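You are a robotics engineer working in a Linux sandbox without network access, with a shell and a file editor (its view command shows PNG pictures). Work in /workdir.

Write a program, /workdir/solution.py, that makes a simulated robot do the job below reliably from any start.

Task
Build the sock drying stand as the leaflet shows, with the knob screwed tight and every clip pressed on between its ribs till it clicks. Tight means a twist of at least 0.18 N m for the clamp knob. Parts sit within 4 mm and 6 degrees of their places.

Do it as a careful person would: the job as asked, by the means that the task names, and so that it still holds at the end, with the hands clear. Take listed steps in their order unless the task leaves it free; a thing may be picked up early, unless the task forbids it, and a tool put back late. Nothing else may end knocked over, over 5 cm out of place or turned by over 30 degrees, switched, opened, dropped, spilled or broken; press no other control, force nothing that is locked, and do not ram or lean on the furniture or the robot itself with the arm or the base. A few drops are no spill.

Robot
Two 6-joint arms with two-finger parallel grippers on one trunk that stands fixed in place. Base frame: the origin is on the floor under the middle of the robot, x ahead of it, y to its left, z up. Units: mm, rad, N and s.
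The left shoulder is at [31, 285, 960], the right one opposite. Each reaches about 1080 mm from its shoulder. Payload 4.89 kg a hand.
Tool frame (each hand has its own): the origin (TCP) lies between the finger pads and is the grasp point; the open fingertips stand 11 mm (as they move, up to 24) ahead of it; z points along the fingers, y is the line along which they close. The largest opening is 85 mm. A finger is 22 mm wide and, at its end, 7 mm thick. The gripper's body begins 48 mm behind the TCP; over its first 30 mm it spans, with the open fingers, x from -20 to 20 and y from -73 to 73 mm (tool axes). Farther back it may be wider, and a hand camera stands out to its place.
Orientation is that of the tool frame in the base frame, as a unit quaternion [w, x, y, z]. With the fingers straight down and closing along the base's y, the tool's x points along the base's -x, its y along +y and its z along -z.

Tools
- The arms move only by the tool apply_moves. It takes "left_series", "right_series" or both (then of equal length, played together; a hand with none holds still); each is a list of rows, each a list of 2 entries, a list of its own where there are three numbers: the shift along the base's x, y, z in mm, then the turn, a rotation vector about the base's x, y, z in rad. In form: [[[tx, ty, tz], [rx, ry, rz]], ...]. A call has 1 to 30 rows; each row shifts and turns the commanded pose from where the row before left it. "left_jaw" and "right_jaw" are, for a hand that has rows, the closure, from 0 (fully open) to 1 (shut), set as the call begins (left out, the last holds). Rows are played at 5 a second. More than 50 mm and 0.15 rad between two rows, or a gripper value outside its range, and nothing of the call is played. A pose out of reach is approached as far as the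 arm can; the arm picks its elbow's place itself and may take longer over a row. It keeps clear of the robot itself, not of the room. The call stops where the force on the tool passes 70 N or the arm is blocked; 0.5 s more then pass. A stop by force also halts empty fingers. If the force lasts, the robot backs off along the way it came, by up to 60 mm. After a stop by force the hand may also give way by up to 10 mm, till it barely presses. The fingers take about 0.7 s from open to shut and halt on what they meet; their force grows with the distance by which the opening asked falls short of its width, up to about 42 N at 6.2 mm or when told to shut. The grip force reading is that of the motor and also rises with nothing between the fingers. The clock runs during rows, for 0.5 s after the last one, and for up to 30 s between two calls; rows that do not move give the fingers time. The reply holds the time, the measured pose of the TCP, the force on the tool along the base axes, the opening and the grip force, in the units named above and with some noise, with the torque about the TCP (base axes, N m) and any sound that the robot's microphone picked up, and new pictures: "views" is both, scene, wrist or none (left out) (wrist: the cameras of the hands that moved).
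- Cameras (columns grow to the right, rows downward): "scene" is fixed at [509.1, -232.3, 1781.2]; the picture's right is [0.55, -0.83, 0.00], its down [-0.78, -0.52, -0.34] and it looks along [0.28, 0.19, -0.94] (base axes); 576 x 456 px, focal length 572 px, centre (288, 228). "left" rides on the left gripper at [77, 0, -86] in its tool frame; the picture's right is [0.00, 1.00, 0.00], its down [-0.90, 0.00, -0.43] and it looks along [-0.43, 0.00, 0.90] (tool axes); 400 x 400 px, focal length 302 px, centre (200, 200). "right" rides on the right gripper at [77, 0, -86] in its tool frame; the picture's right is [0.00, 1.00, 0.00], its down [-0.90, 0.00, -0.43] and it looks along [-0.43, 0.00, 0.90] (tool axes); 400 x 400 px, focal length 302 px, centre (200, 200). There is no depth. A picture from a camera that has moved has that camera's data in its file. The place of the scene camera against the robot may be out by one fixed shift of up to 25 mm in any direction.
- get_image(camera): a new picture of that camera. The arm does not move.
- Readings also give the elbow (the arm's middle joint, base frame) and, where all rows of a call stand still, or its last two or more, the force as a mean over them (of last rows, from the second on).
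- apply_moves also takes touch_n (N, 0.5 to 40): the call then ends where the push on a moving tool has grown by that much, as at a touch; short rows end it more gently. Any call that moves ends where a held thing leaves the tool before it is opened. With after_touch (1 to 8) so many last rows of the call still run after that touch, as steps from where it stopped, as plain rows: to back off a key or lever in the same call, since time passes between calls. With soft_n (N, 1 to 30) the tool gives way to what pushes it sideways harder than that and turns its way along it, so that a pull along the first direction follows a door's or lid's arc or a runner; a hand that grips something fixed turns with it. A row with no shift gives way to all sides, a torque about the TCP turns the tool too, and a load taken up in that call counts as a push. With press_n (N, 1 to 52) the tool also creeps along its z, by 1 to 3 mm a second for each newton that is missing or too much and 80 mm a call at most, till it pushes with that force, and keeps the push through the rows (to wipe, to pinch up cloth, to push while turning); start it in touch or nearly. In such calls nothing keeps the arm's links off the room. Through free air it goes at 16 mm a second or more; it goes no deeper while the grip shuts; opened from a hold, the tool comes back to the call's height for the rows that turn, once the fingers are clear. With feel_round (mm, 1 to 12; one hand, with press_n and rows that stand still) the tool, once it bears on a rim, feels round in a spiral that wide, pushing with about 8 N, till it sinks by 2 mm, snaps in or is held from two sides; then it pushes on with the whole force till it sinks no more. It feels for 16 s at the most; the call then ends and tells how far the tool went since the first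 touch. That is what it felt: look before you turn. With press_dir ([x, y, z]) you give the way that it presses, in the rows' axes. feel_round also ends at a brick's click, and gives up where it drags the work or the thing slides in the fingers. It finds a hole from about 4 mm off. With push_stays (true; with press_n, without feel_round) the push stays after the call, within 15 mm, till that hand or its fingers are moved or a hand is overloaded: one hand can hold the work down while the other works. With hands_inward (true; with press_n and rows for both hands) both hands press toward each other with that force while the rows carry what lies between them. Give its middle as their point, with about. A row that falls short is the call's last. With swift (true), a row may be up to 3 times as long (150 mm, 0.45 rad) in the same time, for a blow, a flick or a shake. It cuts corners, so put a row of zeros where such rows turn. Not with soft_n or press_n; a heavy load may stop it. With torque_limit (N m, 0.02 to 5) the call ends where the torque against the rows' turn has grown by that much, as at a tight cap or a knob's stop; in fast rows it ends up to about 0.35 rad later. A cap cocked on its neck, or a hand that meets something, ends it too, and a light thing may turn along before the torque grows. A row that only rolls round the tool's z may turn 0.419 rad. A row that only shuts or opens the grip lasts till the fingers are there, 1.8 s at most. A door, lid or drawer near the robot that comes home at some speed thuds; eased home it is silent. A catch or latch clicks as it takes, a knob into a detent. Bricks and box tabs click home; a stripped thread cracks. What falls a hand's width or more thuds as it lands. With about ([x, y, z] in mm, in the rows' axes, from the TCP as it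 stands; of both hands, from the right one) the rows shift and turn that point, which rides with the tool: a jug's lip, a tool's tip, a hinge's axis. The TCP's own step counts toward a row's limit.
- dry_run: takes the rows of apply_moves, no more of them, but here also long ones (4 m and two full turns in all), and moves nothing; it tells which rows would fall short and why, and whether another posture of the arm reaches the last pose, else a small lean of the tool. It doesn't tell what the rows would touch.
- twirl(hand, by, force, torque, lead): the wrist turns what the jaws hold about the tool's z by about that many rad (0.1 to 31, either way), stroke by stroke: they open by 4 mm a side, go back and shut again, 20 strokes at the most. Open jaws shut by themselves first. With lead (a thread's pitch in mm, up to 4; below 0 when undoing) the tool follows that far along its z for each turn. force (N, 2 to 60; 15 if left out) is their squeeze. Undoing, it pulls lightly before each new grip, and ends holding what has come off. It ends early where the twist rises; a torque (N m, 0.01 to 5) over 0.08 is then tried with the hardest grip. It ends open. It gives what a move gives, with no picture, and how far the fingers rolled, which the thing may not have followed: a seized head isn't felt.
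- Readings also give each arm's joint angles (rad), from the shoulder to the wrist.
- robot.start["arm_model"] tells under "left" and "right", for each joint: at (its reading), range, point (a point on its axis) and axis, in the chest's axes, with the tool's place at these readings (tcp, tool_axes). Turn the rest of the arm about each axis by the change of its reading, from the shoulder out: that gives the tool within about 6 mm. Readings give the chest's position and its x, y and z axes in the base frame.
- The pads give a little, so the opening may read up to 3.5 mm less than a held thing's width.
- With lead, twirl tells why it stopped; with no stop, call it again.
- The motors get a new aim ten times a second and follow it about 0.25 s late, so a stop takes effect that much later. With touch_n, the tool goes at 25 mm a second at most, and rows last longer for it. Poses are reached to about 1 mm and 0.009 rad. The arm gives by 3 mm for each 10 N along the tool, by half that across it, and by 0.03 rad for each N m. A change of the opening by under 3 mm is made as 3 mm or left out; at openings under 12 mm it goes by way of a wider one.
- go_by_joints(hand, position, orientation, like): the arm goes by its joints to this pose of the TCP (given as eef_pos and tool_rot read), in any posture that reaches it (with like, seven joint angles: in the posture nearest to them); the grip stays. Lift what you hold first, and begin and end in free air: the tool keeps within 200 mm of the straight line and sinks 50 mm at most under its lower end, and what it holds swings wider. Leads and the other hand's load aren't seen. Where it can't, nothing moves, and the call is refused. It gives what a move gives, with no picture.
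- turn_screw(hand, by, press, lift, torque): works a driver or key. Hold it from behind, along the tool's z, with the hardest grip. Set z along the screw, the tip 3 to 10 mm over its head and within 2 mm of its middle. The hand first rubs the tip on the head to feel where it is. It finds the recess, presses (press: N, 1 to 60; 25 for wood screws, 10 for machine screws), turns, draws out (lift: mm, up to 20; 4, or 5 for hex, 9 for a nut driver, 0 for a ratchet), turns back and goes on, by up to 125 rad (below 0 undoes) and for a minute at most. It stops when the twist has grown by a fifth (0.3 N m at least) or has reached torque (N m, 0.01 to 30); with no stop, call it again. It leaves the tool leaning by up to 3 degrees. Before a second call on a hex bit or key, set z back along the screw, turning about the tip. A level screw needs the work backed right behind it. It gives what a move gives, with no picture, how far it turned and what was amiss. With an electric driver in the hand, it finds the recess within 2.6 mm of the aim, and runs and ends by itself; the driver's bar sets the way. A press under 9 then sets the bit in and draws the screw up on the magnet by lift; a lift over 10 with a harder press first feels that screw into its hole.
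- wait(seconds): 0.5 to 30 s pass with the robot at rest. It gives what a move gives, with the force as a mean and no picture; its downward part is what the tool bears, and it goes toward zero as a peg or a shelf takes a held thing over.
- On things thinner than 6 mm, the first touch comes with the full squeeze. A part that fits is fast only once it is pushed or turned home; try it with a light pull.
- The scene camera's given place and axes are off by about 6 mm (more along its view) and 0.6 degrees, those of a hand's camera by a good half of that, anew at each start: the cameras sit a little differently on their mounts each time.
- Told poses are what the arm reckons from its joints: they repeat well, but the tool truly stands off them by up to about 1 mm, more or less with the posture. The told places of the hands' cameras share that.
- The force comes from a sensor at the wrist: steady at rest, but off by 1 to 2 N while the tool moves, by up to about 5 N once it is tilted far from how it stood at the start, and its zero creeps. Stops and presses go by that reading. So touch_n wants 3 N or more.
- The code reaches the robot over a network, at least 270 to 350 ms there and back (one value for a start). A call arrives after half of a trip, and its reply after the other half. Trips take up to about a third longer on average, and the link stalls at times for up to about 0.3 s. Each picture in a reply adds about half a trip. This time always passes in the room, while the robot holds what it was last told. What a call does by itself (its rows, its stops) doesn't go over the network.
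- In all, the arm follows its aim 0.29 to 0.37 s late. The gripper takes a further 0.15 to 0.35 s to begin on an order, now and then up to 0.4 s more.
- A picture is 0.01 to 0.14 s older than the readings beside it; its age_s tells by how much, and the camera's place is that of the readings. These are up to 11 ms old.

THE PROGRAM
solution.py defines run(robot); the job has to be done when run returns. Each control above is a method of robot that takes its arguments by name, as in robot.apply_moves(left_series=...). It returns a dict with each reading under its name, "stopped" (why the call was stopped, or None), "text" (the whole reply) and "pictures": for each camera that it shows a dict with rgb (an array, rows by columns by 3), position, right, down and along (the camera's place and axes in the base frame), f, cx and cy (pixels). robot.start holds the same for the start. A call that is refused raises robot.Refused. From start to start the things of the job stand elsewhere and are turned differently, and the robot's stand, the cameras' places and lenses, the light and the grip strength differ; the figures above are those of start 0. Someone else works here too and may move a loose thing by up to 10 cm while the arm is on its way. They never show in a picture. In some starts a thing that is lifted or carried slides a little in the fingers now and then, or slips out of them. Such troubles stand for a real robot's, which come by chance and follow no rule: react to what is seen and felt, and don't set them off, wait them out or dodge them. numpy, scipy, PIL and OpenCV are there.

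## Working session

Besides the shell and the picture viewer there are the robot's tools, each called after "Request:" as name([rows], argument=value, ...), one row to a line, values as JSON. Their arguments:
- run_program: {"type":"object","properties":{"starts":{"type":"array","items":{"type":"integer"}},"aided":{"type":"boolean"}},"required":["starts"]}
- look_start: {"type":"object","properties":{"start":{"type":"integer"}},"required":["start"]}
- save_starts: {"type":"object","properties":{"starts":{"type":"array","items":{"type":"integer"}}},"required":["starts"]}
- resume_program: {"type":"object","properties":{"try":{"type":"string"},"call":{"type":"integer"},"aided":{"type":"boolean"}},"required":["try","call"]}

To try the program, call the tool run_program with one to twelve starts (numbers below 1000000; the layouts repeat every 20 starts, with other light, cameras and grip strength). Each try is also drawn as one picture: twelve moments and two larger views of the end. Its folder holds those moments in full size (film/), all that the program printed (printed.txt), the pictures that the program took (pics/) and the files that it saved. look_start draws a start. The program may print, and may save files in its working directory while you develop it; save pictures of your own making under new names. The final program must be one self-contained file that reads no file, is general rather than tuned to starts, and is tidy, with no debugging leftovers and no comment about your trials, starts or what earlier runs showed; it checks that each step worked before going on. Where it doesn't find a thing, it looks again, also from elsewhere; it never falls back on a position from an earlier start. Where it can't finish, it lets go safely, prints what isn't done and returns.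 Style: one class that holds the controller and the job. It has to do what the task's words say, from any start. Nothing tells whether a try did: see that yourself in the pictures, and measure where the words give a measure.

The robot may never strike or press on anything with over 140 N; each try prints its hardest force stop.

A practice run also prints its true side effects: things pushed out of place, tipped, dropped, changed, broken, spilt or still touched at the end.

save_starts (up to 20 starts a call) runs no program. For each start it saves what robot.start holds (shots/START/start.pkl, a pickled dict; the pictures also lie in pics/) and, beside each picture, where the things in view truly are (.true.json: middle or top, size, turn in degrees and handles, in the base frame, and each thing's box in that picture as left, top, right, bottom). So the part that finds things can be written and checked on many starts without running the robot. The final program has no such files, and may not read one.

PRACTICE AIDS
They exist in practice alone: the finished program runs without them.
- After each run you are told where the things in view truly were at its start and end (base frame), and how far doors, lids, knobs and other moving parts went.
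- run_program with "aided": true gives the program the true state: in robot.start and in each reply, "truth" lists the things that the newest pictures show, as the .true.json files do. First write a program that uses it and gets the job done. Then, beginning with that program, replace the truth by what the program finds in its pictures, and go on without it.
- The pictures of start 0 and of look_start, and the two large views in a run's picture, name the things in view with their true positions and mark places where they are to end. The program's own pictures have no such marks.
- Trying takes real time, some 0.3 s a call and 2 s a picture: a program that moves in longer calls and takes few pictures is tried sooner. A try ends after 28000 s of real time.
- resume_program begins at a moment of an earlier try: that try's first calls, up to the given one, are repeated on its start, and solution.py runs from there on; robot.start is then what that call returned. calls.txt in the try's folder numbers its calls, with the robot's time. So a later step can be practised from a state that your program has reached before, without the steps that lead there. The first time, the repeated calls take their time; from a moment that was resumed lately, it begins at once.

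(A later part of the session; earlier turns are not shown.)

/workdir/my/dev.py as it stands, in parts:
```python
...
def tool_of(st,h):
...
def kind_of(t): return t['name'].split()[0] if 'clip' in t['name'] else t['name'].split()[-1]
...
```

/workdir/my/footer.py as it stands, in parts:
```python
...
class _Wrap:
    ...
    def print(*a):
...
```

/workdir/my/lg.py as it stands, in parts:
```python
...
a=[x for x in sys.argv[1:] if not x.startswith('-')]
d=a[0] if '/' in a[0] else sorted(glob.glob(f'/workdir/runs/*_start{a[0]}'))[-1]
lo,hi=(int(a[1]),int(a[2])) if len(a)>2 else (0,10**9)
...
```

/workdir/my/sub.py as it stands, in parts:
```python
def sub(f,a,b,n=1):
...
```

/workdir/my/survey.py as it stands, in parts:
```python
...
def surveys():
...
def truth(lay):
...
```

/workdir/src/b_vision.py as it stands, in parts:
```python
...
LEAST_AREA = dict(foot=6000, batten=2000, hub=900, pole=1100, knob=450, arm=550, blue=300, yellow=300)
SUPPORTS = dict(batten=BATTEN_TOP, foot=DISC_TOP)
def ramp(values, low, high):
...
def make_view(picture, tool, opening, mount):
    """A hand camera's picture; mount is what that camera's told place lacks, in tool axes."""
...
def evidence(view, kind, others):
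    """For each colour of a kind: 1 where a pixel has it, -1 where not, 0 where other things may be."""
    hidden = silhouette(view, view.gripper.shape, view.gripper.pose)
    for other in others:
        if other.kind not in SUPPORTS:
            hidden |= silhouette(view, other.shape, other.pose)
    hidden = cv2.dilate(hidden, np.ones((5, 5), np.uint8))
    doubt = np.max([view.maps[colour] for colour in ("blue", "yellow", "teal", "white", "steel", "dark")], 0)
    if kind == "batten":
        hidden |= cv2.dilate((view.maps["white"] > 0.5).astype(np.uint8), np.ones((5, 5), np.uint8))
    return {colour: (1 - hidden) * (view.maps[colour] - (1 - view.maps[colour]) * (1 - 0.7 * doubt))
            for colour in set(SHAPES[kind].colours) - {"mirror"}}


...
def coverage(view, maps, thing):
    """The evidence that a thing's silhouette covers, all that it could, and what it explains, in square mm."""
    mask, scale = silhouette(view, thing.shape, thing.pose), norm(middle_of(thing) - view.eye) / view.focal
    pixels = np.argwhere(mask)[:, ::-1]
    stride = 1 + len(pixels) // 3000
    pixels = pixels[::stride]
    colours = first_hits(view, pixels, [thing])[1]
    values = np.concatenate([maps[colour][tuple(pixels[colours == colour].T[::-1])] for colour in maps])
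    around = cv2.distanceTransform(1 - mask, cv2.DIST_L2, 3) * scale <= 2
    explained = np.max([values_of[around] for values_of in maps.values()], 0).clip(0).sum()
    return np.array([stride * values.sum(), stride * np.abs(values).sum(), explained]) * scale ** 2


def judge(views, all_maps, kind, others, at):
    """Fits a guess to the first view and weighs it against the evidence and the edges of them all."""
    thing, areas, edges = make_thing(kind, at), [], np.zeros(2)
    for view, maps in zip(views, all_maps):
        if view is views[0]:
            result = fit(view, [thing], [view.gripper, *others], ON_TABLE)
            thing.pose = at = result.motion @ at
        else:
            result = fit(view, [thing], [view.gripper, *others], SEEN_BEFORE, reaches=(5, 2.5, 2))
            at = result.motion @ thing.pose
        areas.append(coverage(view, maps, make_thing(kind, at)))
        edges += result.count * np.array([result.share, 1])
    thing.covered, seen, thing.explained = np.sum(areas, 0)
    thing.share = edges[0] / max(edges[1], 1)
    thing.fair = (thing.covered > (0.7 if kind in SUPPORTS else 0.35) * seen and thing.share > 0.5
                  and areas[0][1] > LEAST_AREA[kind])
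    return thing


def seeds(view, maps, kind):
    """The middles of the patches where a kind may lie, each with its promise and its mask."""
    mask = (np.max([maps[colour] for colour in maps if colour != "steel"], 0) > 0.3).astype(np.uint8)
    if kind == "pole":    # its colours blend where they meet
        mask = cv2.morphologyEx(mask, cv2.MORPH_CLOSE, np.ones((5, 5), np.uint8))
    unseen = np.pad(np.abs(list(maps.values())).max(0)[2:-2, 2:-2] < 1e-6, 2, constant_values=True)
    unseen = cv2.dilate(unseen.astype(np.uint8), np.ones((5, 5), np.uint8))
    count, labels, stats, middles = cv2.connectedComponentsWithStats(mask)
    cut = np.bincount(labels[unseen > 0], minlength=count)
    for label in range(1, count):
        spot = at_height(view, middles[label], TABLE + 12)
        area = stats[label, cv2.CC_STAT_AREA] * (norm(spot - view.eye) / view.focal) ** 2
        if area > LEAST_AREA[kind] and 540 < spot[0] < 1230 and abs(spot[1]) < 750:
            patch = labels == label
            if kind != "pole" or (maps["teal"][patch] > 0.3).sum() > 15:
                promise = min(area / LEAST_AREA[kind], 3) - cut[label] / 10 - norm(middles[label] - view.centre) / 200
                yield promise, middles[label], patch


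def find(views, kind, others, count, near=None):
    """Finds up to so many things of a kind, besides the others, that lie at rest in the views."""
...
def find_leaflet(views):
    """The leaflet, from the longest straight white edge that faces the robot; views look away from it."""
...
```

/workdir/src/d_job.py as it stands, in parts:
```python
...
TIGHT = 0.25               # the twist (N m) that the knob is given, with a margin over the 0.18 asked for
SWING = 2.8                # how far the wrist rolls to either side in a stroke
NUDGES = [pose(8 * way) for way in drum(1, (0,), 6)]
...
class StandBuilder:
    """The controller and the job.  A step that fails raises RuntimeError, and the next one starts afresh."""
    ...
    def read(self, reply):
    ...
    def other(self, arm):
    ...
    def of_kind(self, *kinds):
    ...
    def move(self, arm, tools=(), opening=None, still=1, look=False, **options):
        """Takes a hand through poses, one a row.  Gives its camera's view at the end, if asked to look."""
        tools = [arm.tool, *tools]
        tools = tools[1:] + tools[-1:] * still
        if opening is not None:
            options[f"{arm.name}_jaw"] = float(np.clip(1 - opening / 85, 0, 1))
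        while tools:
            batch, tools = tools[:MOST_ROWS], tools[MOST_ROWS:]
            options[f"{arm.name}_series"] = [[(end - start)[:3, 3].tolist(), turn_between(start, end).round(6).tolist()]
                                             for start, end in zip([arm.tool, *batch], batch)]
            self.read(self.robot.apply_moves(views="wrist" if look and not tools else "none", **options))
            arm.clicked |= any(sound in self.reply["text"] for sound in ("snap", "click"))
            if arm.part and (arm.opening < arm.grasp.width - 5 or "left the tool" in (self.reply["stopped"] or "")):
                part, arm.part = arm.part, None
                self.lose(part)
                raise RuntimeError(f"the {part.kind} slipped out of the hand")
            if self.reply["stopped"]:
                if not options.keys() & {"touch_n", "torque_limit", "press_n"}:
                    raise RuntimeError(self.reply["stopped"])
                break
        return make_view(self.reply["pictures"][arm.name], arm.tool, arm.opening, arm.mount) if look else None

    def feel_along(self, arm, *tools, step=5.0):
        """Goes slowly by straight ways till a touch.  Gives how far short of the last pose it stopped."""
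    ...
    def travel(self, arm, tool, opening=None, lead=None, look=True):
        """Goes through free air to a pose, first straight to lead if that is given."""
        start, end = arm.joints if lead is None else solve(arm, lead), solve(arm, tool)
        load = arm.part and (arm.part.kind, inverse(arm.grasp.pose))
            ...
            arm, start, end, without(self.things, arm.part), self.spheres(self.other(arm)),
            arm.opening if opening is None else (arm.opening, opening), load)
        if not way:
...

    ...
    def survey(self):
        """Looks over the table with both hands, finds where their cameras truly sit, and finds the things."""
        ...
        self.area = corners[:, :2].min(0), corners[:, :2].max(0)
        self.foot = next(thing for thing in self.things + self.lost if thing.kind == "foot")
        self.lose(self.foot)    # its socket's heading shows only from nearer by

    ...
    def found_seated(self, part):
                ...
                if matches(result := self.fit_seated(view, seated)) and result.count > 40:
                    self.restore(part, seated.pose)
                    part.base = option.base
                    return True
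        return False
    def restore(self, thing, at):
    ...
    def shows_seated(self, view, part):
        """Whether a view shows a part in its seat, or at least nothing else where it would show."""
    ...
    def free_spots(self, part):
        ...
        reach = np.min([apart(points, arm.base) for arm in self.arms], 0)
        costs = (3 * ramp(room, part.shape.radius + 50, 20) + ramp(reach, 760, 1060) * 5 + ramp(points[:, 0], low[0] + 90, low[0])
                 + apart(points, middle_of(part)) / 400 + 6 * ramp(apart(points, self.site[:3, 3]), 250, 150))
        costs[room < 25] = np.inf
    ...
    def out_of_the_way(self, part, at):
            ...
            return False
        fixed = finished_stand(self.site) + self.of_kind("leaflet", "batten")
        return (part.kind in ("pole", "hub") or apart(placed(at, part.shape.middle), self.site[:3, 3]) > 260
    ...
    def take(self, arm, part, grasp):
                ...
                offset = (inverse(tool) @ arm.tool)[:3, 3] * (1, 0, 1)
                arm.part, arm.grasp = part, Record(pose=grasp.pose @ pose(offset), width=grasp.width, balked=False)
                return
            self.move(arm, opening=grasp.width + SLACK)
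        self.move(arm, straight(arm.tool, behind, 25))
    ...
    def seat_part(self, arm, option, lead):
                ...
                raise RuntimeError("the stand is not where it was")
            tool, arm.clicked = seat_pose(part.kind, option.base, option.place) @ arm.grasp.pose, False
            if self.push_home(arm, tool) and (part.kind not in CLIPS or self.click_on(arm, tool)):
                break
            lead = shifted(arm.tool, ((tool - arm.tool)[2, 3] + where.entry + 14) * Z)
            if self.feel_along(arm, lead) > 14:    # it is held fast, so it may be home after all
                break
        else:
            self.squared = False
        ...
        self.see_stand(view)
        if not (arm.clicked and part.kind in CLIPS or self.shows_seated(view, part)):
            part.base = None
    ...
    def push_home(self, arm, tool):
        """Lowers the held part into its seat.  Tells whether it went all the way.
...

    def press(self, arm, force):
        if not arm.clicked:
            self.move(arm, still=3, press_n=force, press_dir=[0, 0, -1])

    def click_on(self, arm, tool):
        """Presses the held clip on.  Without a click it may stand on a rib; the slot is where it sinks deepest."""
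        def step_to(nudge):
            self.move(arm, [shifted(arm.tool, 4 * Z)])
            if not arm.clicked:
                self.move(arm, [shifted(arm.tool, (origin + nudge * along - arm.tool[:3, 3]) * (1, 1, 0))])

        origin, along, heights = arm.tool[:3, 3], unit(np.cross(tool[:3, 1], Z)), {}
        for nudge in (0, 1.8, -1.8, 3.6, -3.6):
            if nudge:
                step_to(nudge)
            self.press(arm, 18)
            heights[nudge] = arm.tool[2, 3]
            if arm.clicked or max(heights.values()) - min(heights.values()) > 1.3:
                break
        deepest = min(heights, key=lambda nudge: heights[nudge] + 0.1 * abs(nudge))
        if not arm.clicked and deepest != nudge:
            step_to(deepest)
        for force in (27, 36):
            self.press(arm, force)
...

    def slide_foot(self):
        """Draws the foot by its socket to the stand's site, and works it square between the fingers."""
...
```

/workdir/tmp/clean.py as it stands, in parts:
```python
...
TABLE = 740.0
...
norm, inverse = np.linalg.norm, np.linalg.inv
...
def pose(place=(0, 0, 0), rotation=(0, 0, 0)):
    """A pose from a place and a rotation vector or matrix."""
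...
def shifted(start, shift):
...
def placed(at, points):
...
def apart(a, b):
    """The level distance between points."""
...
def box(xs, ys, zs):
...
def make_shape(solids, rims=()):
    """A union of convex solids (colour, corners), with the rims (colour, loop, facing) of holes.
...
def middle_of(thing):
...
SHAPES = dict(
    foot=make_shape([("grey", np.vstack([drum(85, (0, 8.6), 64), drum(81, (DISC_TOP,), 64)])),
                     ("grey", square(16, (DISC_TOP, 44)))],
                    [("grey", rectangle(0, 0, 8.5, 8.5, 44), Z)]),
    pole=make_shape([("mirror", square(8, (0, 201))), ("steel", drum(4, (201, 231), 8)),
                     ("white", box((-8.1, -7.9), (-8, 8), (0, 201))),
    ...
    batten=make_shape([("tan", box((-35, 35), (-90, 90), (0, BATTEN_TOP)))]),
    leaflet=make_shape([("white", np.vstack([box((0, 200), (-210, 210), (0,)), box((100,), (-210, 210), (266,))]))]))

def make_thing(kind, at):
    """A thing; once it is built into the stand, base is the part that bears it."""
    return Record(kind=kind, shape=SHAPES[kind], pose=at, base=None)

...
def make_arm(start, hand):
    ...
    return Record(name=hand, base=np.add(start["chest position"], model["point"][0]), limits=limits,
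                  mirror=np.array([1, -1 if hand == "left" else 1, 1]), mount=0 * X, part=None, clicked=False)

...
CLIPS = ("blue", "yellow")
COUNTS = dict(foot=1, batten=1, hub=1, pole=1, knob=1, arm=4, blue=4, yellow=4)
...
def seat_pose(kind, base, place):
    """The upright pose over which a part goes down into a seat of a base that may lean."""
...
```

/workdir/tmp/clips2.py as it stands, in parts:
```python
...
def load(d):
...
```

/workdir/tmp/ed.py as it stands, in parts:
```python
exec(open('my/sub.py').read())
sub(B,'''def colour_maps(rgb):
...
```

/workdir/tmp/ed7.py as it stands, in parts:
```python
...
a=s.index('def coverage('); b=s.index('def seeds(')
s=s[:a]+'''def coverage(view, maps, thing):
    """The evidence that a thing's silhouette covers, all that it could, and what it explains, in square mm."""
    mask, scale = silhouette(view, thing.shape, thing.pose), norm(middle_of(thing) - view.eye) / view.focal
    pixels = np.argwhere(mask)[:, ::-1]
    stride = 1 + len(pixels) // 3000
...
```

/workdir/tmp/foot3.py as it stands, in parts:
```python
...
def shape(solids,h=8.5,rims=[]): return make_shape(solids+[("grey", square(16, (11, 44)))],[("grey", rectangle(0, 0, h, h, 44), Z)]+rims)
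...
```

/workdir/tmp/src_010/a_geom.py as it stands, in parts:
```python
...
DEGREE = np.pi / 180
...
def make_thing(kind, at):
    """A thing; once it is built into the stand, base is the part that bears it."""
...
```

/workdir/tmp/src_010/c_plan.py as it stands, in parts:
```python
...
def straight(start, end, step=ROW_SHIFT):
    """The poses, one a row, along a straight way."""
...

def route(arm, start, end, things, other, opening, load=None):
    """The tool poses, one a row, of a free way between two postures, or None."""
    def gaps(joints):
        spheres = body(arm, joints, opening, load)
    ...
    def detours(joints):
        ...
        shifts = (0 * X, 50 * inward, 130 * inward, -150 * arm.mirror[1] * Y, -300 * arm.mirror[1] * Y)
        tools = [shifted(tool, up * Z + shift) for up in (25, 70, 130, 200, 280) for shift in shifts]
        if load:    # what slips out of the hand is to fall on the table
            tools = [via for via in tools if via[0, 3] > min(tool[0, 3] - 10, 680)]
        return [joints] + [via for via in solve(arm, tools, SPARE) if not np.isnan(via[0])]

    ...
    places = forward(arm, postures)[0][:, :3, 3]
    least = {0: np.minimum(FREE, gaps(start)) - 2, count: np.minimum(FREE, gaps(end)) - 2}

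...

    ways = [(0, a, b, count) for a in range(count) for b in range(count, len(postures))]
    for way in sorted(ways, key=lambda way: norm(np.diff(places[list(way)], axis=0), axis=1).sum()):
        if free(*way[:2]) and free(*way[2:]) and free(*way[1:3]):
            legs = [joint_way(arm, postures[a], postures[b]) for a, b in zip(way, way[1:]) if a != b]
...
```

```bash
cd /workdir && cat > my/stest.py <<'EOF'
"""stest.py [names]: the survey's finds on all saved surveys against the truth"""
exec(open('/workdir/my/survey.py').read())
from multiprocessing import Pool
S=surveys()
def views_of(R):
    out=[]
    for r in R:
        h,p=next(iter(r['pictures'].items())); p={**p,'rgb':cv2.imdecode(p['rgb'],1)}
        out.append(make_view(p,tool_of(r,h),r[h+'_opening'],np.array(r['mounts'][h],float)))
    return out
def one(name):
    t0=time.time(); views=views_of(S[name]); lay=int(name.split('start')[1])%20
    things=list(filter(None,[find_leaflet(views)]))
    for kind,count in COUNTS.items(): things+=find(views,kind,things,count)
    T=truth(lay); out=[]; worst=0
    for t in T:
        k=kind_of(t)
        if k not in COUNTS: continue
        c=[(apart(middle_of(x) if k!='arm' else placed(x.pose,(62,0,-1.5)),t['centre']),x) for x in things if x.kind==k]
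        d,x=min(c,key=lambda p:p[0],default=(999,None))
        if d>8: out.append(f"MISS {k} {t['centre']} d{d:.0f}")
        else:
            worst=max(worst,d)
            if k in('arm','pole'):
                dy=(np.degrees(np.arctan2(x.pose[1,0],x.pose[0,0]))-t['yaw']+180)%360-180
                if k=='arm' and abs(dy)>15: out.append(f"YAW {k} {t['centre']} {dy:.0f}")
    C=np.vstack([placed(x.pose,x.shape.corners) for x in things if x.kind in COUNTS])
    B=[placed(x.pose,x.shape.corners)[:,1].max().round() for x in things if x.kind=='batten']
    sh=min(x.share for x in things if x.kind in COUNTS)
    return f"{name} lay{lay} n{len(things)} area {C[:,:2].min(0).round()} {C[:,:2].max(0).round()} batten{B} worst{worst:.1f} minshare{sh:.2f} {time.time()-t0:.0f}s "+'; '.join(out)
if __name__=='__main__':
    names=[n for n in S if len(sys.argv)<2 or sys.argv[1]=='fresh' or any(n.endswith('start'+a) for a in sys.argv[1:])]
    with Pool(2) as p:
        for l in p.imap(one,names): print(l,flush=True)
EOF
export OPENBLAS_NUM_THREADS=1; time python3 my/stest.py 2>&1 | cut -c1-220
```

```text
009_start100 lay0 n18 area [ 648. -463.] [1107.  420.] batten[np.float64(361.0)] worst3.4 minshare0.74 6s MISS arm [998.0, 355.0, 749.0] d18
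009_start101 lay1 n18 area [ 634. -493.] [1137.  453.] batten[np.float64(356.0)] worst7.8 minshare0.71 7s 
009_start104 lay4 n18 area [ 630. -419.] [1134.  498.] batten[np.float64(458.0)] worst2.6 minshare0.85 6s 
009_start108 lay8 n18 area [ 640. -494.] [1067.  486.] batten[np.float64(329.0)] worst3.9 minshare0.72 6s 
009_start110 lay10 n18 area [ 626. -389.] [1027.  524.] batten[np.float64(468.0)] worst3.0 minshare0.72 7s MISS arm [921.0, 429.0, 762.0] d23
009_start111 lay11 n18 area [ 650. -505.] [1064.  374.] batten[np.float64(318.0)] worst6.8 minshare0.50 8s MISS arm [994.0, 189.0, 746.0] d8
009_start113 lay13 n18 area [ 625. -412.] [1055.  562.] batten[np.float64(363.0)] worst2.4 minshare0.72 7s 
009_start115 lay15 n18 area [ 660. -488.] [1048.  394.] batten[np.float64(370.0)] worst3.3 minshare0.65 7s 
009_start116 lay16 n18 area [ 622. -450.] [1021.  539.] batten[np.float64(414.0)] worst3.6 minshare0.66 7s 
009_start117 lay17 n18 area [ 632. -269.] [1049.  622.] batten[np.float64(606.0)] worst3.8 minshare0.67 7s 
009_start118 lay18 n18 area [ 633. -443.] [1046.  490.] batten[np.float64(431.0)] worst3.8 minshare0.59 7s 
009_start119 lay19 n18 area [ 628. -427.] [1071.  543.] batten[np.float64(417.0)] worst3.5 minshare0.65 6s 
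010_start102 lay2 n18 area [ 623. -383.] [1061.  487.] batten[np.float64(427.0)] worst2.7 minshare0.79 6s 
010_start103 lay3 n18 area [ 682. -492.] [1050.  525.] batten[np.float64(466.0)] worst3.4 minshare0.73 8s 
010_start105 lay5 n18 area [ 610. -487.] [1033.  431.] batten[np.float64(380.0)] worst2.4 minshare0.73 5s 
010_start106 lay6 n18 area [ 623. -428.] [1062.  496.] batten[np.float64(438.0)] worst2.1 minshare0.60 8s MISS arm [917.0, 277.0, 746.0] d63
010_start107 lay7 n18 area [ 622. -441.] [1065.  502.] batten[np.float64(484.0)] worst4.3 minshare0.75 6s 
010_start109 lay9 n18 area [ 644. -293.] [1009.  589.] batten[np.float64(514.0)] worst4.1 minshare0.66 7s 
010_start110 lay10 n18 area [ 626. -389.] [1028.  524.] batten[np.float64(468.0)] worst2.2 minshare0.76 6s MISS arm [921.0, 429.0, 762.0] d23
010_start112 lay12 n18 area [ 593. -416.] [1024.  524.] batten[np.float64(416.0)] worst5.5 minshare0.52 7s 
010_start114 lay14 n18 area [ 634. -405.] [1167.  543.] batten[np.float64(455.0)] worst3.2 minshare0.84 7s 
010_start117 lay17 n18 area [ 632. -269.] [1049.  621.] batten[np.float64(605.0)] worst3.6 minshare0.69 7s 
010_start118 lay18 n18 area [ 633. -443.] [1046.  491.] batten[np.float64(431.0)] worst3.8 minshare0.61 7s 
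010_start119 lay19 n18 area [ 628. -427.] [1071.  543.] batten[np.float64(417.0)] worst3.6 minshare0.53 6s 
real	1m23.920s
user	2m38.664s
sys	0m1.136s
```

```bash
cd /workdir && cat tmp/slips.py | head -30; python3 tmp/slips.py 2>&1 | cut -c1-220 | tail -30
```

```text
import re,glob
for d in sorted(glob.glob('runs/0*_start*')):
    try: L=open(d+'/log.txt').read().split('\n')
    except: continue
    for i,l in enumerate(L):
        m=re.search(r'!! Setback: the (\w+) slipped',l)
        if not m: continue
        k=m.group(1)
        call=[x for x in L[:i] if re.match(r'\s+#\d',x)][-2:]
        t=[float(re.search(r' t([\d.]+)',c).group(1)) for c in call]
        f=next((x for x in L[i:i+6] if 'found_seated' in x),'')
        r=next((x for x in L[i:] if re.match(rf'\s+restore {k}',x)),'')
        print(d[5:],k,re.search(r'p\[.*?\]',call[0]).group(0),'->',re.search(r'p\[.*?\]',call[1]).group(0),re.findall(r'row \d+',call[1]),re.search(r' n\d+',call[1]).group(0),f'dt{t[1]-t[0]:.1f}',re.findall(r'@\[.*?\]',f),re.findall(r'@\[.*?\]',r))
009_start100 yellow p[763.9, -455.2, 762.6] -> p[763.8, -431.9, 838.8] ['row 5']  n24 dt1.8 [] ['@[784.0, -426.0, 748.0]']
009_start101 pole p[726.0, -20.9, 933.5] -> p[677.8, 317.9, 871.9] ['row 20']  n22 dt5.2 [] ['@[565.0, 347.0, 753.0]']
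009_start104 arm p[819.6, 460.3, 793.4] -> p[828.2, 428.2, 875.6] ['row 4']  n20 dt2.0 [] ['@[810.0, 487.0, 764.0]']
009_start104 arm p[861.7, 209.7, 769.5] -> p[784.0, 214.9, 892.9] ['row 16']  n30 dt4.3 [] ['@[837.0, 180.0, 746.0]']
009_start110 arm p[847.2, 246.5, 769.1] -> p[761.5, 199.5, 896.9] ['row 27']  n28 dt6.1 [] ['@[659.0, 151.0, 746.0]']
009_start116 blue p[797.8, -207.4, 801.3] -> p[740.8, -205.5, 1071.1] ['row 9']  n19 dt2.9 [] ['@[763.0, -324.0, 748.0]']
009_start117 pole p[789.2, 209.6, 769.6] -> p[731.0, 114.3, 970.7] ['row 20']  n26 dt5.1 [] ['@[778.0, 87.0, 753.0]']
009_start118 yellow p[727.2, -323.5, 873.2] -> p[727.2, -322.9, 862.6] ['row 6']  n18 dt2.3 [] []
009_start119 pole p[668.8, 308.0, 770.5] -> p[699.9, 72.3, 972.8] ['row 25']  n29 dt6.1 [] ['@[709.0, 71.0, 753.0]']
009_start119 pole p[668.3, 249.6, 771.1] -> p[720.7, 10.6, 933.3] ['row 23']  n25 dt5.6 [] ['@[760.0, 135.0, 764.0]']
009_start119 pole p[763.7, 32.4, 783.0] -> p[767.7, 143.1, 846.3] ['row 6']  n13 dt2.1 [] ['@[747.0, 154.0, 753.0]']
009_start119 pole p[668.6, 243.6, 766.8] -> p[671.1, 244.1, 862.5] ['row 4']  n25 dt1.9 [] ['@[670.0, 364.0, 753.0]']
010_start103 arm p[783.9, 237.9, 838.7] -> p[784.7, 238.0, 772.3] ['row 16']  n18 dt4.2 ['@[751.0, 311.0, 751.0]'] ['@[760.0, 314.0, 746.0]']
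010_start109 blue p[703.9, -295.5, 764.4] -> p[643.0, -292.0, 1070.7] ['row 17']  n27 dt4.6 ['@[657.0, -297.0, 1008.0]'] []
010_start110 arm p[939.7, 123.9, 769.6] -> p[802.9, 179.4, 851.0] ['row 28']  n30 dt6.3 ['@[872.0, 202.0, 820.0]'] ['@[896.0, 149.0, 746.0]']
010_start117 yellow p[717.7, 300.4, 801.4] -> p[717.4, 267.0, 914.5] ['row 5']  n18 dt1.8 ['@[717.0, 267.0, 853.0]'] ['@[719.0, 325.0, 748.0]']
```

```bash
cd /workdir && cat my/sub.py && cat > tmp/e1.py <<'EOF'
exec(open('my/sub.py').read())
# --- clicks
sub(A,'''    """A thing; once it is built into the stand, base is the part that bears it."""
    return Record(kind=kind, shape=SHAPES[kind], pose=at, base=None)''','''    """A thing; once it is built into the stand, base is the part that bears it."""
    return Record(kind=kind, shape=SHAPES[kind], pose=at, base=None, clicked=False)''')
sub(C,"mount=0 * X, part=None, clicked=False)","mount=0 * X, part=None)")
sub(D,'''            arm.clicked |= any(sound in self.reply["text"] for sound in ("snap", "click"))
''','''            if arm.part and arm.part.kind in CLIPS:
                arm.part.clicked |= any(sound in self.reply["text"] for sound in ("snap", "click"))
''')
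sub(D,'''SWING = 2.8 ''','''STIFFNESS = 2.0            # the push (N) for each mm that the hand is held back from its aim
SWING = 2.8 ''')
sub(D,'''                    self.restore(part, seated.pose)
                    part.base = option.base
                    return True''','''                    fast = part.clicked or part.kind not in CLIPS    # a clip without a click only rests there
                    self.restore(part, seated.pose if fast else result.motion @ seated.pose)
                    part.base = option.base if fast else None
                    return True''')
sub(D,'''width=grasp.width, balked=False)
                return''','''width=grasp.width, balked=False)
                part.clicked = False
                return''')
sub(D,'''            tool, arm.clicked = seat_pose(part.kind, option.base, option.place) @ arm.grasp.pose, False
            if self.push_home(arm, tool) and (part.kind not in CLIPS or self.click_on(arm, tool)):
                break
            lead = shifted(arm.tool, ((tool - arm.tool)[2, 3] + where.entry + 14) * Z)
            if self.feel_along(arm, lead) > 14:    # it is held fast, so it may be home after all
                break
''','''            tool = seat_pose(part.kind, option.base, option.place) @ arm.grasp.pose
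            if self.push_home(arm, tool) and (part.kind not in CLIPS or self.click_on(arm, option.base)):
                break
            self.ease_off(arm)
            lead = shifted(arm.tool, ((tool - arm.tool)[2, 3] + where.entry + 14) * Z)
            if self.feel_along(arm, lead) > where.entry:    # a light pull does not lift it, so it may be home after all
                break
''')
sub(D,'''        if not (arm.clicked and part.kind in CLIPS or self.shows_seated(view, part)):''','''        if not (part.clicked or self.shows_seated(view, part)):''')
i=open(D).read(); a=i.index('    def press(self, arm, force):'); b=i.index('    def slide_foot')
open(D,'w').write(i[:a]+'''    def press(self, arm, force):
        if not arm.part.clicked:
            self.move(arm, still=5, press_n=force, press_dir=[0, 0, -1])

    def ease_off(self, arm, lift=0.0):
        """Takes the push off the held part, and lifts it by so much."""
        push = max(self.reply[f"{arm.name}_contact_force"][2], 0)
        self.move(arm, [shifted(arm.tool, (push / STIFFNESS + lift) * Z)])

    def click_on(self, arm, base):
        """Presses the held clip on.  Without a click it may stand on a rib, so it is tried beside that place."""
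        clip, origin, outward = arm.part, arm.tool[:3, 3], base.pose[:3, 0]
        self.press(arm, 20)
        for force, nudge in ((20, 2.2), (20, -2.2), (20, 4.4), (20, -4.4), (20, 6.6),
                             (34, 0), (34, 2.2), (34, -2.2)):
            if not clip.clicked:
                self.ease_off(arm, 3)
            if not clip.clicked:
                self.move(arm, [shifted(arm.tool, (origin + nudge * outward - arm.tool[:3, 3]) * (1, 1, 0))])
                self.press(arm, force)
        return clip.clicked

'''+i[b:])
EOF
python3 tmp/e1.py; grep -n "clicked" src/*.py my/footer.py | cut -c1-160
```

```text
def sub(f,a,b,n=1):
    s=open(f).read(); assert s.count(a)>=1,(f,a); assert n==0 or s.count(a)==n,(s.count(a),a); open(f,'w').write(s.replace(a,b))
A,B,C,D=['/workdir/src/'+x for x in('a_geom.py','b_vision.py','c_plan.py','d_job.py')]
F,M='/workdir/my/footer.py','/workdir/my/mock.py'
src/a_geom.py:178:    return Record(kind=kind, shape=SHAPES[kind], pose=at, base=None, clicked=False)
src/d_job.py:119:                arm.part.clicked |= any(sound in self.reply["text"] for sound in ("snap", "click"))
src/d_job.py:247:                    fast = part.clicked or part.kind not in CLIPS    # a clip without a click only rests there
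src/d_job.py:536:                part.clicked = False
src/d_job.py:653:        if not (part.clicked or self.shows_seated(view, part)):
src/d_job.py:688:        if not arm.part.clicked:
src/d_job.py:702:            if not clip.clicked:
src/d_job.py:704:            if not clip.clicked:
src/d_job.py:707:        return clip.clicked
```

```bash
cd /workdir && cat > tmp/e2.py <<'EOF'
exec(open('my/sub.py').read())
sub(D,'''            if self.feel_along(arm, lead) > where.entry:    # a light pull does not lift it, so it may be home after all
                break
''','''            if self.feel_along(arm, lead) > 14 + where.rim * (part.kind in CLIPS):
                break    # a light pull does not lift it, so it may be home after all
''')
EOF
python3 tmp/e2.py; cat build.sh; sed -n 1,3p runs/010_start117/calls.txt; grep -n "^ *20[2-4]\b" runs/010_start117/calls.txt | cut -c1-200; grep -n "^ *33[4-6]\b" runs/010_start110/calls.txt | cut -c1-200
cat src/a_geom.py src/b_vision.py src/c_plan.py src/d_job.py my/footer.py > solution.py; cat >> solution.py <<'EOF'

def run(robot):
    global _LOG
    _LOG = sys.stdout
    w = _Wrap(robot); w.file = open('replies.pkl', 'wb')
    st = dict(robot.start)
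    if 'arm_model' not in st: st.update({k: v for k, v in pickle.load(open('/workdir/shots/17/start.pkl','rb')).items() if k in ('arm_model','chest position')})
    w.start = st
    w.job = job = StandBuilder(w)
    arm = min(job.arms, key=lambda a: a.opening + abs(a.tool[2, 3] - 980))
    arm.grasp = Record(pose=pose(), width=21); arm.part = make_thing('blue', arm.tool)
    yaw = 71 if arm.tool[1, 3] > 0 else -104
    job.click_on(arm, make_thing('arm', pose(rotation=yaw * DEGREE * Z)))
    job.move(arm, opening=39)
    job.move(arm, straight(arm.tool, shifted(arm.tool, -60 * arm.tool[:3, 2]), 20))
EOF
```

```text
#!/bin/sh
# usage: build.sh [dev]
cd /workdir; cat src/[a-d]_*.py > tmp/clean.py
if [ "$1" = dev ]; then cat tmp/clean.py my/footer.py > solution.py; else cp tmp/clean.py solution.py; fi
python3 -m py_compile solution.py && wc -l solution.py
1 2.9 s apply_moves
2 5.5 s apply_moves
3 8.1 s apply_moves
202:202 626.7 s apply_moves
203:203 632.0 s apply_moves
204:204 633.6 s apply_moves
334:334 1009.9 s apply_moves
335:335 1015.2 s apply_moves
336:336 1016.8 s apply_moves
```

Request:
resume_program(try="010_start117", call=203, aided=true)

```text
start 117: the program ran to its end; ended at 644 s after 6 calls; force stops 0; side effects: none; picture: runs/015_start117/film.png
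truly, at the start (base frame, mm): stand foot middle [884.0, 171.0, 762.0], turned 23.0 degrees; square pole middle [651.0, 491.0, 753.0], turned 96.0 degrees; arm hub middle [722.0, 124.0, 752.0], turned -88.0 degrees; stand arm middle [777.0, 481.0, 762.0], turned -52.0 degrees; stand arm middle [827.0, 359.0, 746.0], turned -163.0 degrees; stand arm middle [848.0, 536.0, 762.0], turned -52.0 degrees; stand arm middle [884.0, 563.0, 762.0], turned -52.0 degrees; clamp knob middle [762.0, -114.0, 751.0], turned -4.0 degrees; blue sock clip middle [818.0, -51.0, 766.0], turned -89.0 degrees; blue sock clip middle [715.0, -33.0, 766.0], turned -63.0 degrees; blue sock clip middle [734.0, -190.0, 748.0], turned -58.0 degrees; blue sock clip middle [782.0, -254.0, 766.0], turned -71.0 degrees; yellow sock clip middle [881.0, -27.0, 766.0], turned -111.0 degrees; yellow sock clip middle [957.0, -24.0, 766.0], turned -107.0 degrees; yellow sock clip middle [932.0, -131.0, 748.0], turned -171.0 degrees; yellow sock clip middle [1021.0, -144.0, 766.0], turned -66.0 degrees
truly, at the end (base frame, mm): stand foot middle [708.0, -33.0, 762.0], turned -17.0 degrees; square pole middle [708.0, -33.0, 868.0], turned 162.0 degrees; arm hub middle [708.0, -33.0, 942.0], turned -109.0 degrees; stand arm middle [681.0, -110.0, 952.0], turned -109.0 degrees; stand arm middle [631.0, -6.0, 953.0], turned 161.0 degrees; stand arm middle [734.0, 45.0, 953.0], turned 72.0 degrees; stand arm middle [786.0, -60.0, 953.0], turned -19.0 degrees; clamp knob middle [708.0, -33.0, 979.0], turned -55.0 degrees; blue sock clip middle [684.0, -101.0, 946.0], turned -110.0 degrees; blue sock clip middle [701.0, 331.0, 766.0], turned -60.0 degrees; blue sock clip middle [673.0, -239.0, 766.0],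 turned -60.0 degrees; blue sock clip middle [731.0, 36.0, 947.0], turned -109.0 degrees; yellow sock clip middle [881.0, -27.0, 766.0], turned -111.0 degrees; yellow sock clip middle [957.0, -24.0, 766.0], turned -107.0 degrees; yellow sock clip middle [928.0, -164.0, 748.0], turned 131.0 degrees; wooden batten middle [829.0, 524.0, 752.0], turned -52.0 degrees
    #1 t634.0 cpu0.0 r n5 {'press_n': 20, 'press_dir': [0, 0, -1]} p[731.1, 33.5, 983.6] F[0.8, 5.6, 19.5] Tz-0.05 o21.2 g38.7  right joints allow a turn about the tool's z of: [0.698, -5.236]
    #2 t635.4 cpu0.0 r n2 {} p[731.1, 31.5, 985.4] F[0.5, 0.2, -0.3] Tz-0.02 o21.2 g39.6  right joints allow a turn about the tool's z of: [0.698, -5.236]
    #3 t636.8 cpu0.0 r n2 {} p[730.9, 33.8, 985.7] F[0.5, 0.3, 0.1] Tz-0.02 o21.2 g39.4  right joints allow a turn about the tool's z of: [0.698, -5.236]
    #4 t638.8 cpu0.0 r n5 {'press_n': 20, 'press_dir': [0, 0, -1]} p[731.6, 35.7, 980.4] F[1.2, 3.7, 20.3] Tz0.1 o21.2 g39.1  right joints allow a turn about the tool's z of: [0.698, -5.236] | heard: snap
  click_on blue@[732.0, 36.0, 980.0] arm@[0.0, 0.0, 0.0] -> True 
    #5 t641.5 cpu0.0 r n1 {'right_jaw': 0.54} p[731.6, 35.6, 980.4] F[0.6, 0.2, 0.3] Tz-0.01 o39.2 g0.0  right joints allow a turn about the tool's z of: [0.698, -5.411]
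    #6 t643.5 cpu0.0 r n5 {} p[730.7, 34.2, 1030.6] F[0.2, 0.7, 0.3] Tz-0.03 o39.2 g0.1  right joints allow a turn about the tool's z of: [0.698, -5.236]
```

```bash
cd /workdir && cat > tmp/e3.py <<'EOF'
exec(open('my/sub.py').read())
sub(D,"STIFFNESS = 2.0 ","STIFFNESS = 1.7 ")
# --- wall
sub(A,'''box((100,), (-210, 210), (266,))]))]))''','''box((100,), (-210, 210), (266,))]))]),
    wall=make_shape([("white", box((-300, 1500), (0, 200), (TABLE, 1800)))]))''')
sub(B,'''        if other.kind not in SUPPORTS:
            hidden |=''','''        if other.kind not in (*SUPPORTS, "wall"):
            hidden |=''')
sub(D,'''        self.foot = next(thing for thing in self.things + self.lost''','''        self.things.append(make_thing("wall", pose((max(self.area[1][1], 520) + 290) * Y)))    # it may stand that near
        self.foot = next(thing for thing in self.things + self.lost''')
sub(D,'self.of_kind("leaflet", "batten")','self.of_kind("leaflet", "batten", "wall")')
# --- carry ways
sub(C,'''def route(arm, start, end, things, other, opening, load=None):
    """The tool poses, one a row, of a free way between two postures, or None."""
''','''def route(arm, start, end, things, other, opening, load, front):
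    """The tool poses, one a row, of a free way between two postures, or None.

    A load is carried well in from the front, so that it is over the table if it falls.
    """
''')
sub(C,'''        tools = [shifted(tool, up * Z + shift) for up in (25, 70, 130, 200, 280) for shift in shifts]
        if load:    # what slips out of the hand is to fall on the table
            tools = [via for via in tools if via[0, 3] > min(tool[0, 3] - 10, 680)]
''','''        shifts += (70 * X, 140 * X) if load else ()
        tools = [shifted(tool, up * Z + shift) for up in (25, 70, 130, 200, 280) for shift in shifts]
''')
sub(C,'''    least = {0:''','''    risks = 4 * np.maximum(front + 160 - places[:, 0], 0) * bool(load)
    least = {0:''')
sub(C,'''    ways = [(0, a, b, count) for a in range(count) for b in range(count, len(postures))]
    for way in sorted(ways, key=lambda way: norm(np.diff(places[list(way)], axis=0), axis=1).sum()):
''','''    ways = np.array([(0, a, b, count) for a in range(count) for b in range(count, len(postures))])
    for way in ways[np.argsort(norm(np.diff(places[ways], axis=1), axis=2).sum(1) + risks[ways].sum(1), kind="stable")]:
''')
sub(D,'''            arm.opening if opening is None else (arm.opening, opening), load)''','''            arm.opening if opening is None else (arm.opening, opening), load, self.area[0][0] if load else 0)''')
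sub(D,'''ramp(reach, 760, 1060) * 5 + ramp(points[:, 0], low[0] + 90, low[0])
                 + apart(points, middle_of(part)) / 400 + 6 * ramp(apart(points, self.site[:3, 3]), 250, 150))''',
'''5 * ramp(reach, 760, 1060)
                 + 2 * ramp(points[:, 0] - low[0], 140, 40) + apart(points, middle_of(part)) / 400
                 + 6 * ramp(apart(points, self.site[:3, 3]), 250, 150))''')
# --- ring test
sub(B,'''    """The evidence that a thing's silhouette covers, all that it could, and what it explains, in square mm."""
''','''    """The evidence that a thing's silhouette covers, all that it could, and what it explains, in square mm.

    Also gives the share of its surroundings that has its colours too.
    """
''')
sub(B,'''    around = cv2.distanceTransform(1 - mask, cv2.DIST_L2, 3) * scale <= 2
    explained = np.max([values_of[around] for values_of in maps.values()], 0).clip(0).sum()
    return np.array([stride * values.sum(), stride * np.abs(values).sum(), explained]) * scale ** 2
''','''    gaps, alike = cv2.distanceTransform(1 - mask, cv2.DIST_L2, 3) * scale, np.max(list(maps.values()), 0).clip(0)
    areas = np.array([stride * values.sum(), stride * np.abs(values).sum(), alike[gaps <= 2].sum()]) * scale ** 2
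    around = alike[(gaps > 3) & (gaps < 12)]
    return *areas, around.sum() / max(len(around), 1)
''')
sub(B,'''    thing.covered, seen, thing.explained = np.sum(areas, 0)
    thing.share = edges[0] / max(edges[1], 1)
    thing.fair = (thing.covered > (0.7 if kind in SUPPORTS else 0.35) * seen and thing.share > 0.5
                  and areas[0][1] > LEAST_AREA[kind])''','''    thing.covered, seen, thing.explained, _ = np.sum(areas, 0)
    thing.share = edges[0] / max(edges[1], 1)
    thing.fair = (thing.covered > (0.7 if kind in SUPPORTS else 0.35) * seen and areas[0][1] > LEAST_AREA[kind]
                  and thing.share > (0.7 if kind == "arm" and areas[0][3] > 0.35 else 0.5))''')
sub(B,"abs(spot[1]) < 750","abs(spot[1]) < 720")
EOF
python3 tmp/e3.py; sed -n '/^def route/,/return None/p' src/c_plan.py; python3 my/lg.py 117 275 292 | grep -v refit | cut -c1-220 | tail -22;  sed -n 352,366p runs/010_start119/log.txt | cut -c1-220
```

```text
def route(arm, start, end, things, other, opening, load, front):
    """The tool poses, one a row, of a free way between two postures, or None.

    A load is carried well in from the front, so that it is over the table if it falls.
    """
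    def gaps(joints):
        spheres = body(arm, joints, opening, load)
        return np.array([clearance(spheres, [], None, CRUISE).min(), clearance(spheres, things, other).min()])

    def detours(joints):
        tool = forward(arm, joints)[0][0]
        inward = unit((arm.base - tool[:3, 3]) * (1, 1, 0))
        shifts = (0 * X, 50 * inward, 130 * inward, -150 * arm.mirror[1] * Y, -300 * arm.mirror[1] * Y)
        shifts += (70 * X, 140 * X) if load else ()
        tools = [shifted(tool, up * Z + shift) for up in (25, 70, 130, 200, 280) for shift in shifts]
        return [joints] + [via for via in solve(arm, tools, SPARE) if not np.isnan(via[0])]

    postures = detours(start)
    count = len(postures)
    postures += detours(end)
    places = forward(arm, postures)[0][:, :3, 3]
    risks = 4 * np.maximum(front + 160 - places[:, 0], 0) * bool(load)
    least = {0: np.minimum(FREE, gaps(start)) - 2, count: np.minimum(FREE, gaps(end)) - 2}

    @functools.lru_cache(maxsize=None)
    def free(a, b):
        needed = np.minimum(least.get(a, FREE), least.get(b, FREE))
        return a == b or (gaps(joint_way(arm, postures[a], postures[b], 3)) > needed).all()

    ways = np.array([(0, a, b, count) for a in range(count) for b in range(count, len(postures))])
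    for way in ways[np.argsort(norm(np.diff(places[ways], axis=1), axis=2).sum(1) + risks[ways].sum(1), kind="stable")]:
        if free(*way[:2]) and free(*way[2:]) and free(*way[1:3]):
            legs = [joint_way(arm, postures[a], postures[b]) for a, b in zip(way, way[1:]) if a != b]
            return list(forward(arm, np.vstack(legs))[0])
    return None
  refit arm@[697.0, -38.0, 954.0] -> fit(n31 s0.82 w0.76) err[0.5, 1.7, 1.6] yaw167/167.0 tilt1/0
  refit arm@[722.0, -24.0, 954.0] -> fit(n22 s1.00 w1.00) err[1.7, 1.7, -0.2] yaw75/75.0 tilt1/0
  refit arm@[711.0, -63.0, 954.0] -> fit(n252 s0.94 w0.87) err[0.5, 1.1, 0.9] yaw-105/-104.0 tilt1/0
carry_out plan(blue@[941.0, -119.0, 740.0] up[0.0, -0.0, 1.0] left w21 dir[0.15, -0.85, -0.5] cost8.6 SETDOWN@[728.4, -322.1, 740.0] hd150.0 up[0.0, 0.0, 1.0])
    #170 t503.5 cpu0.4 r n11 {} p[519.8, -449.8, 1050.3] F[-1.0, 0.1, -1.2] Tz-0.01 o39.1 g0.0  right joints allow a turn about the tool's z of: [3.316, -2.618]
    #171 t508.1 cpu0.0 l n18 {'views': 'wrist', 'left_jaw': 0.54} p[918.6, 6.7, 863.8] F[-6.6, 1.5, -1.1] Tz0.73 o38.8 g0.0  left joints allow a turn about the tool's z of: [1.92, -4.014]
  refit blue@[939.0, -114.0, 740.0] -> fit(n141 s0.98 w0.96) err[-0.8, 5.6, 0.5] yaw100/-80.0 tilt0/0
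take left blue@[939.0, -114.0, 740.0] .
    #172 t514.9 cpu0.0 l n28 {'touch_n': 4.5} p[935.0, -101.7, 796.3] F[-6.5, 1.7, -0.6] Tz0.72 o38.8 g0.0  left joints allow a turn about the tool's z of: [2.094, -3.84]
    #173 t516.5 cpu0.0 l n1 {'left_jaw': 1.0} p[935.0, -101.7, 796.4] F[-6.9, 1.0, -0.6] Tz0.77 o21.1 g30.6  left joints allow a turn about the tool's z of: [2.094, -3.84]
set_down left [728.4, -322.1, 740.0] hd150.0 up[0.0, 0.0, 1.0] [916.9, 16.8, 869.7] hd-80.1 up[-0.87, 0.0, -0.5]
!! Setback: there is no free way for the hand.
    #174 t524.0 cpu0.7 l n30 {'touch_n': 4.5} p[915.3, 20.0, 869.3] F[-6.4, 1.0, -1.8] Tz0.7 o21.1 g30.4  left joints allow a turn about the tool's z of: [1.92, -4.014]
put_away left
let_go leftTraceback (most recent call last):
  File "/workdir/my/lg.py", line 7, in <module>
    for l in open(d+'/log.txt'):
             ~~~~^^^^^^^^^^^^^^
FileNotFoundError: [Errno 2] No such file or directory: '/workdir/runs/015_start117/log.txt'
```

```bash
cd /workdir && sed -i "s#glob.glob(f'/workdir/runs/\*_start{a\[0\]}'))\[-1\]#[p[:-8] for p in glob.glob(f'/workdir/runs/*_start{a[0]}/log.txt')])[-1]#" my/lg.py && head -5 my/lg.py | tail -2; rm -rf runs/015_start117; grep -n -B7 -A6 "no free way" runs/010_start117/log.txt | grep -v refit | cut -c1-230; grep -h "Setback" runs/010_*/log.txt | sort | uniq -c | sort -rn
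```

```text
d=a[0] if '/' in a[0] else sorted([p[:-8] for p in glob.glob(f'/workdir/runs/*_start{a[0]}/log.txt')])[-1]
lo,hi=(int(a[1]),int(a[2])) if len(a)>2 else (0,10**9)
573-    #280 t859.2 cpu0.9 l n16 {} p[519.8, 450.1, 1049.8] F[-0.8, -0.8, 0.4] Tz0.01 o39.2 g0.1  left joints allow a turn about the tool's z of: [2.618, -3.316]
574-    #281 t863.3 cpu0.0 r n15 {'views': 'wrist', 'right_jaw': 0.54} p[837.4, -145.7, 864.1] F[4.7, -0.4, 0.8] Tz0.57 o39.2 g0.0  right joints allow a turn about the tool's z of: [4.014, -1.92]
576-take right yellow@[881.0, -23.0, 740.0] .
577-    #282 t870.5 cpu0.0 r n30 {'touch_n': 4.5} p[875.2, -35.4, 796.8] F[4.9, -0.5, 1.4] Tz0.6 o39.2 g0.0  right joints allow a turn about the tool's z of: [3.84, -2.269]
578-    #283 t872.3 cpu0.0 r n1 {'right_jaw': 1.0} p[875.2, -35.6, 796.9] F[4.7, -0.2, 1.5] Tz0.56 o21.2 g38.9  right joints allow a turn about the tool's z of: [3.84, -2.269]
579-set_down right [747.0, 225.6, 740.0] hd30.0 up[0.0, 0.0, 1.0] [833.5, -155.2, 869.7] hd68.9 up[-0.87, 0.0, -0.5]
580:!! Setback: there is no free way for the hand.
581-    #284 t880.0 cpu0.7 r n30 {'touch_n': 4.5} p[829.3, -151.4, 869.1] F[4.7, 0.1, 0.8] Tz0.51 o21.2 g39.4  right joints allow a turn about the tool's z of: [4.014, -1.92]
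582-put_away right
583-let_go right
584-    #285 t884.9 cpu0.4 r n17 {'touch_n': 4.5} p[828.9, -151.0, 796.9] F[5.3, -0.1, 3.1] Tz0.6 o21.2 g38.4 stopped in row 17 (right hand): the force on the tool changed by as much as was asked; the right joints allow a turn abo
585-    #286 t886.5 cpu0.0 r n1 {'right_jaw': 0.54} p[828.8, -151.0, 796.8] F[4.9, 0.0, 1.4] Tz0.59 o39.2 g0.1  right joints allow a turn about the tool's z of: [4.014, -1.92]
586-    #287 t888.7 cpu0.0 r n6 {'views': 'wrist'} p[809.4, -199.0, 827.3] F[5.0, 0.3, 0.8] Tz0.56 o39.2 g0.0  right joints allow a turn about the tool's z of: [4.189, -1.92]
      5 !! Setback: the arm is not where it was.
      3 !! Setback: the blue is nowhere to be seen.
      3 !! Setback: the arm is nowhere to be seen.
      2 !! Setback: there is no free way for the hand.
      2 !! Setback: the stand is not where it was.
      2 !! Setback: the arm slipped out of the hand.
      2 !! Setback: no hand can get at the arm.
      1 !! Setback: the yellow slipped out of the hand.
      1 !! Setback: the yellow does not go into its seat.
      1 !! Setback: the pole does not go into its seat.
      1 !! Setback: the foot sits askew in the hand.
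      1 !! Setback: the fingers did not get the arm.
      1 !! Setback: the blue slipped out of the hand.
      1 !! Setback: the blue is not where it was.
      1 !! Setback: stopped in row 11 (left hand): the arm was blocked (forearm on something outside); the commanded pose is now the measured one.
```

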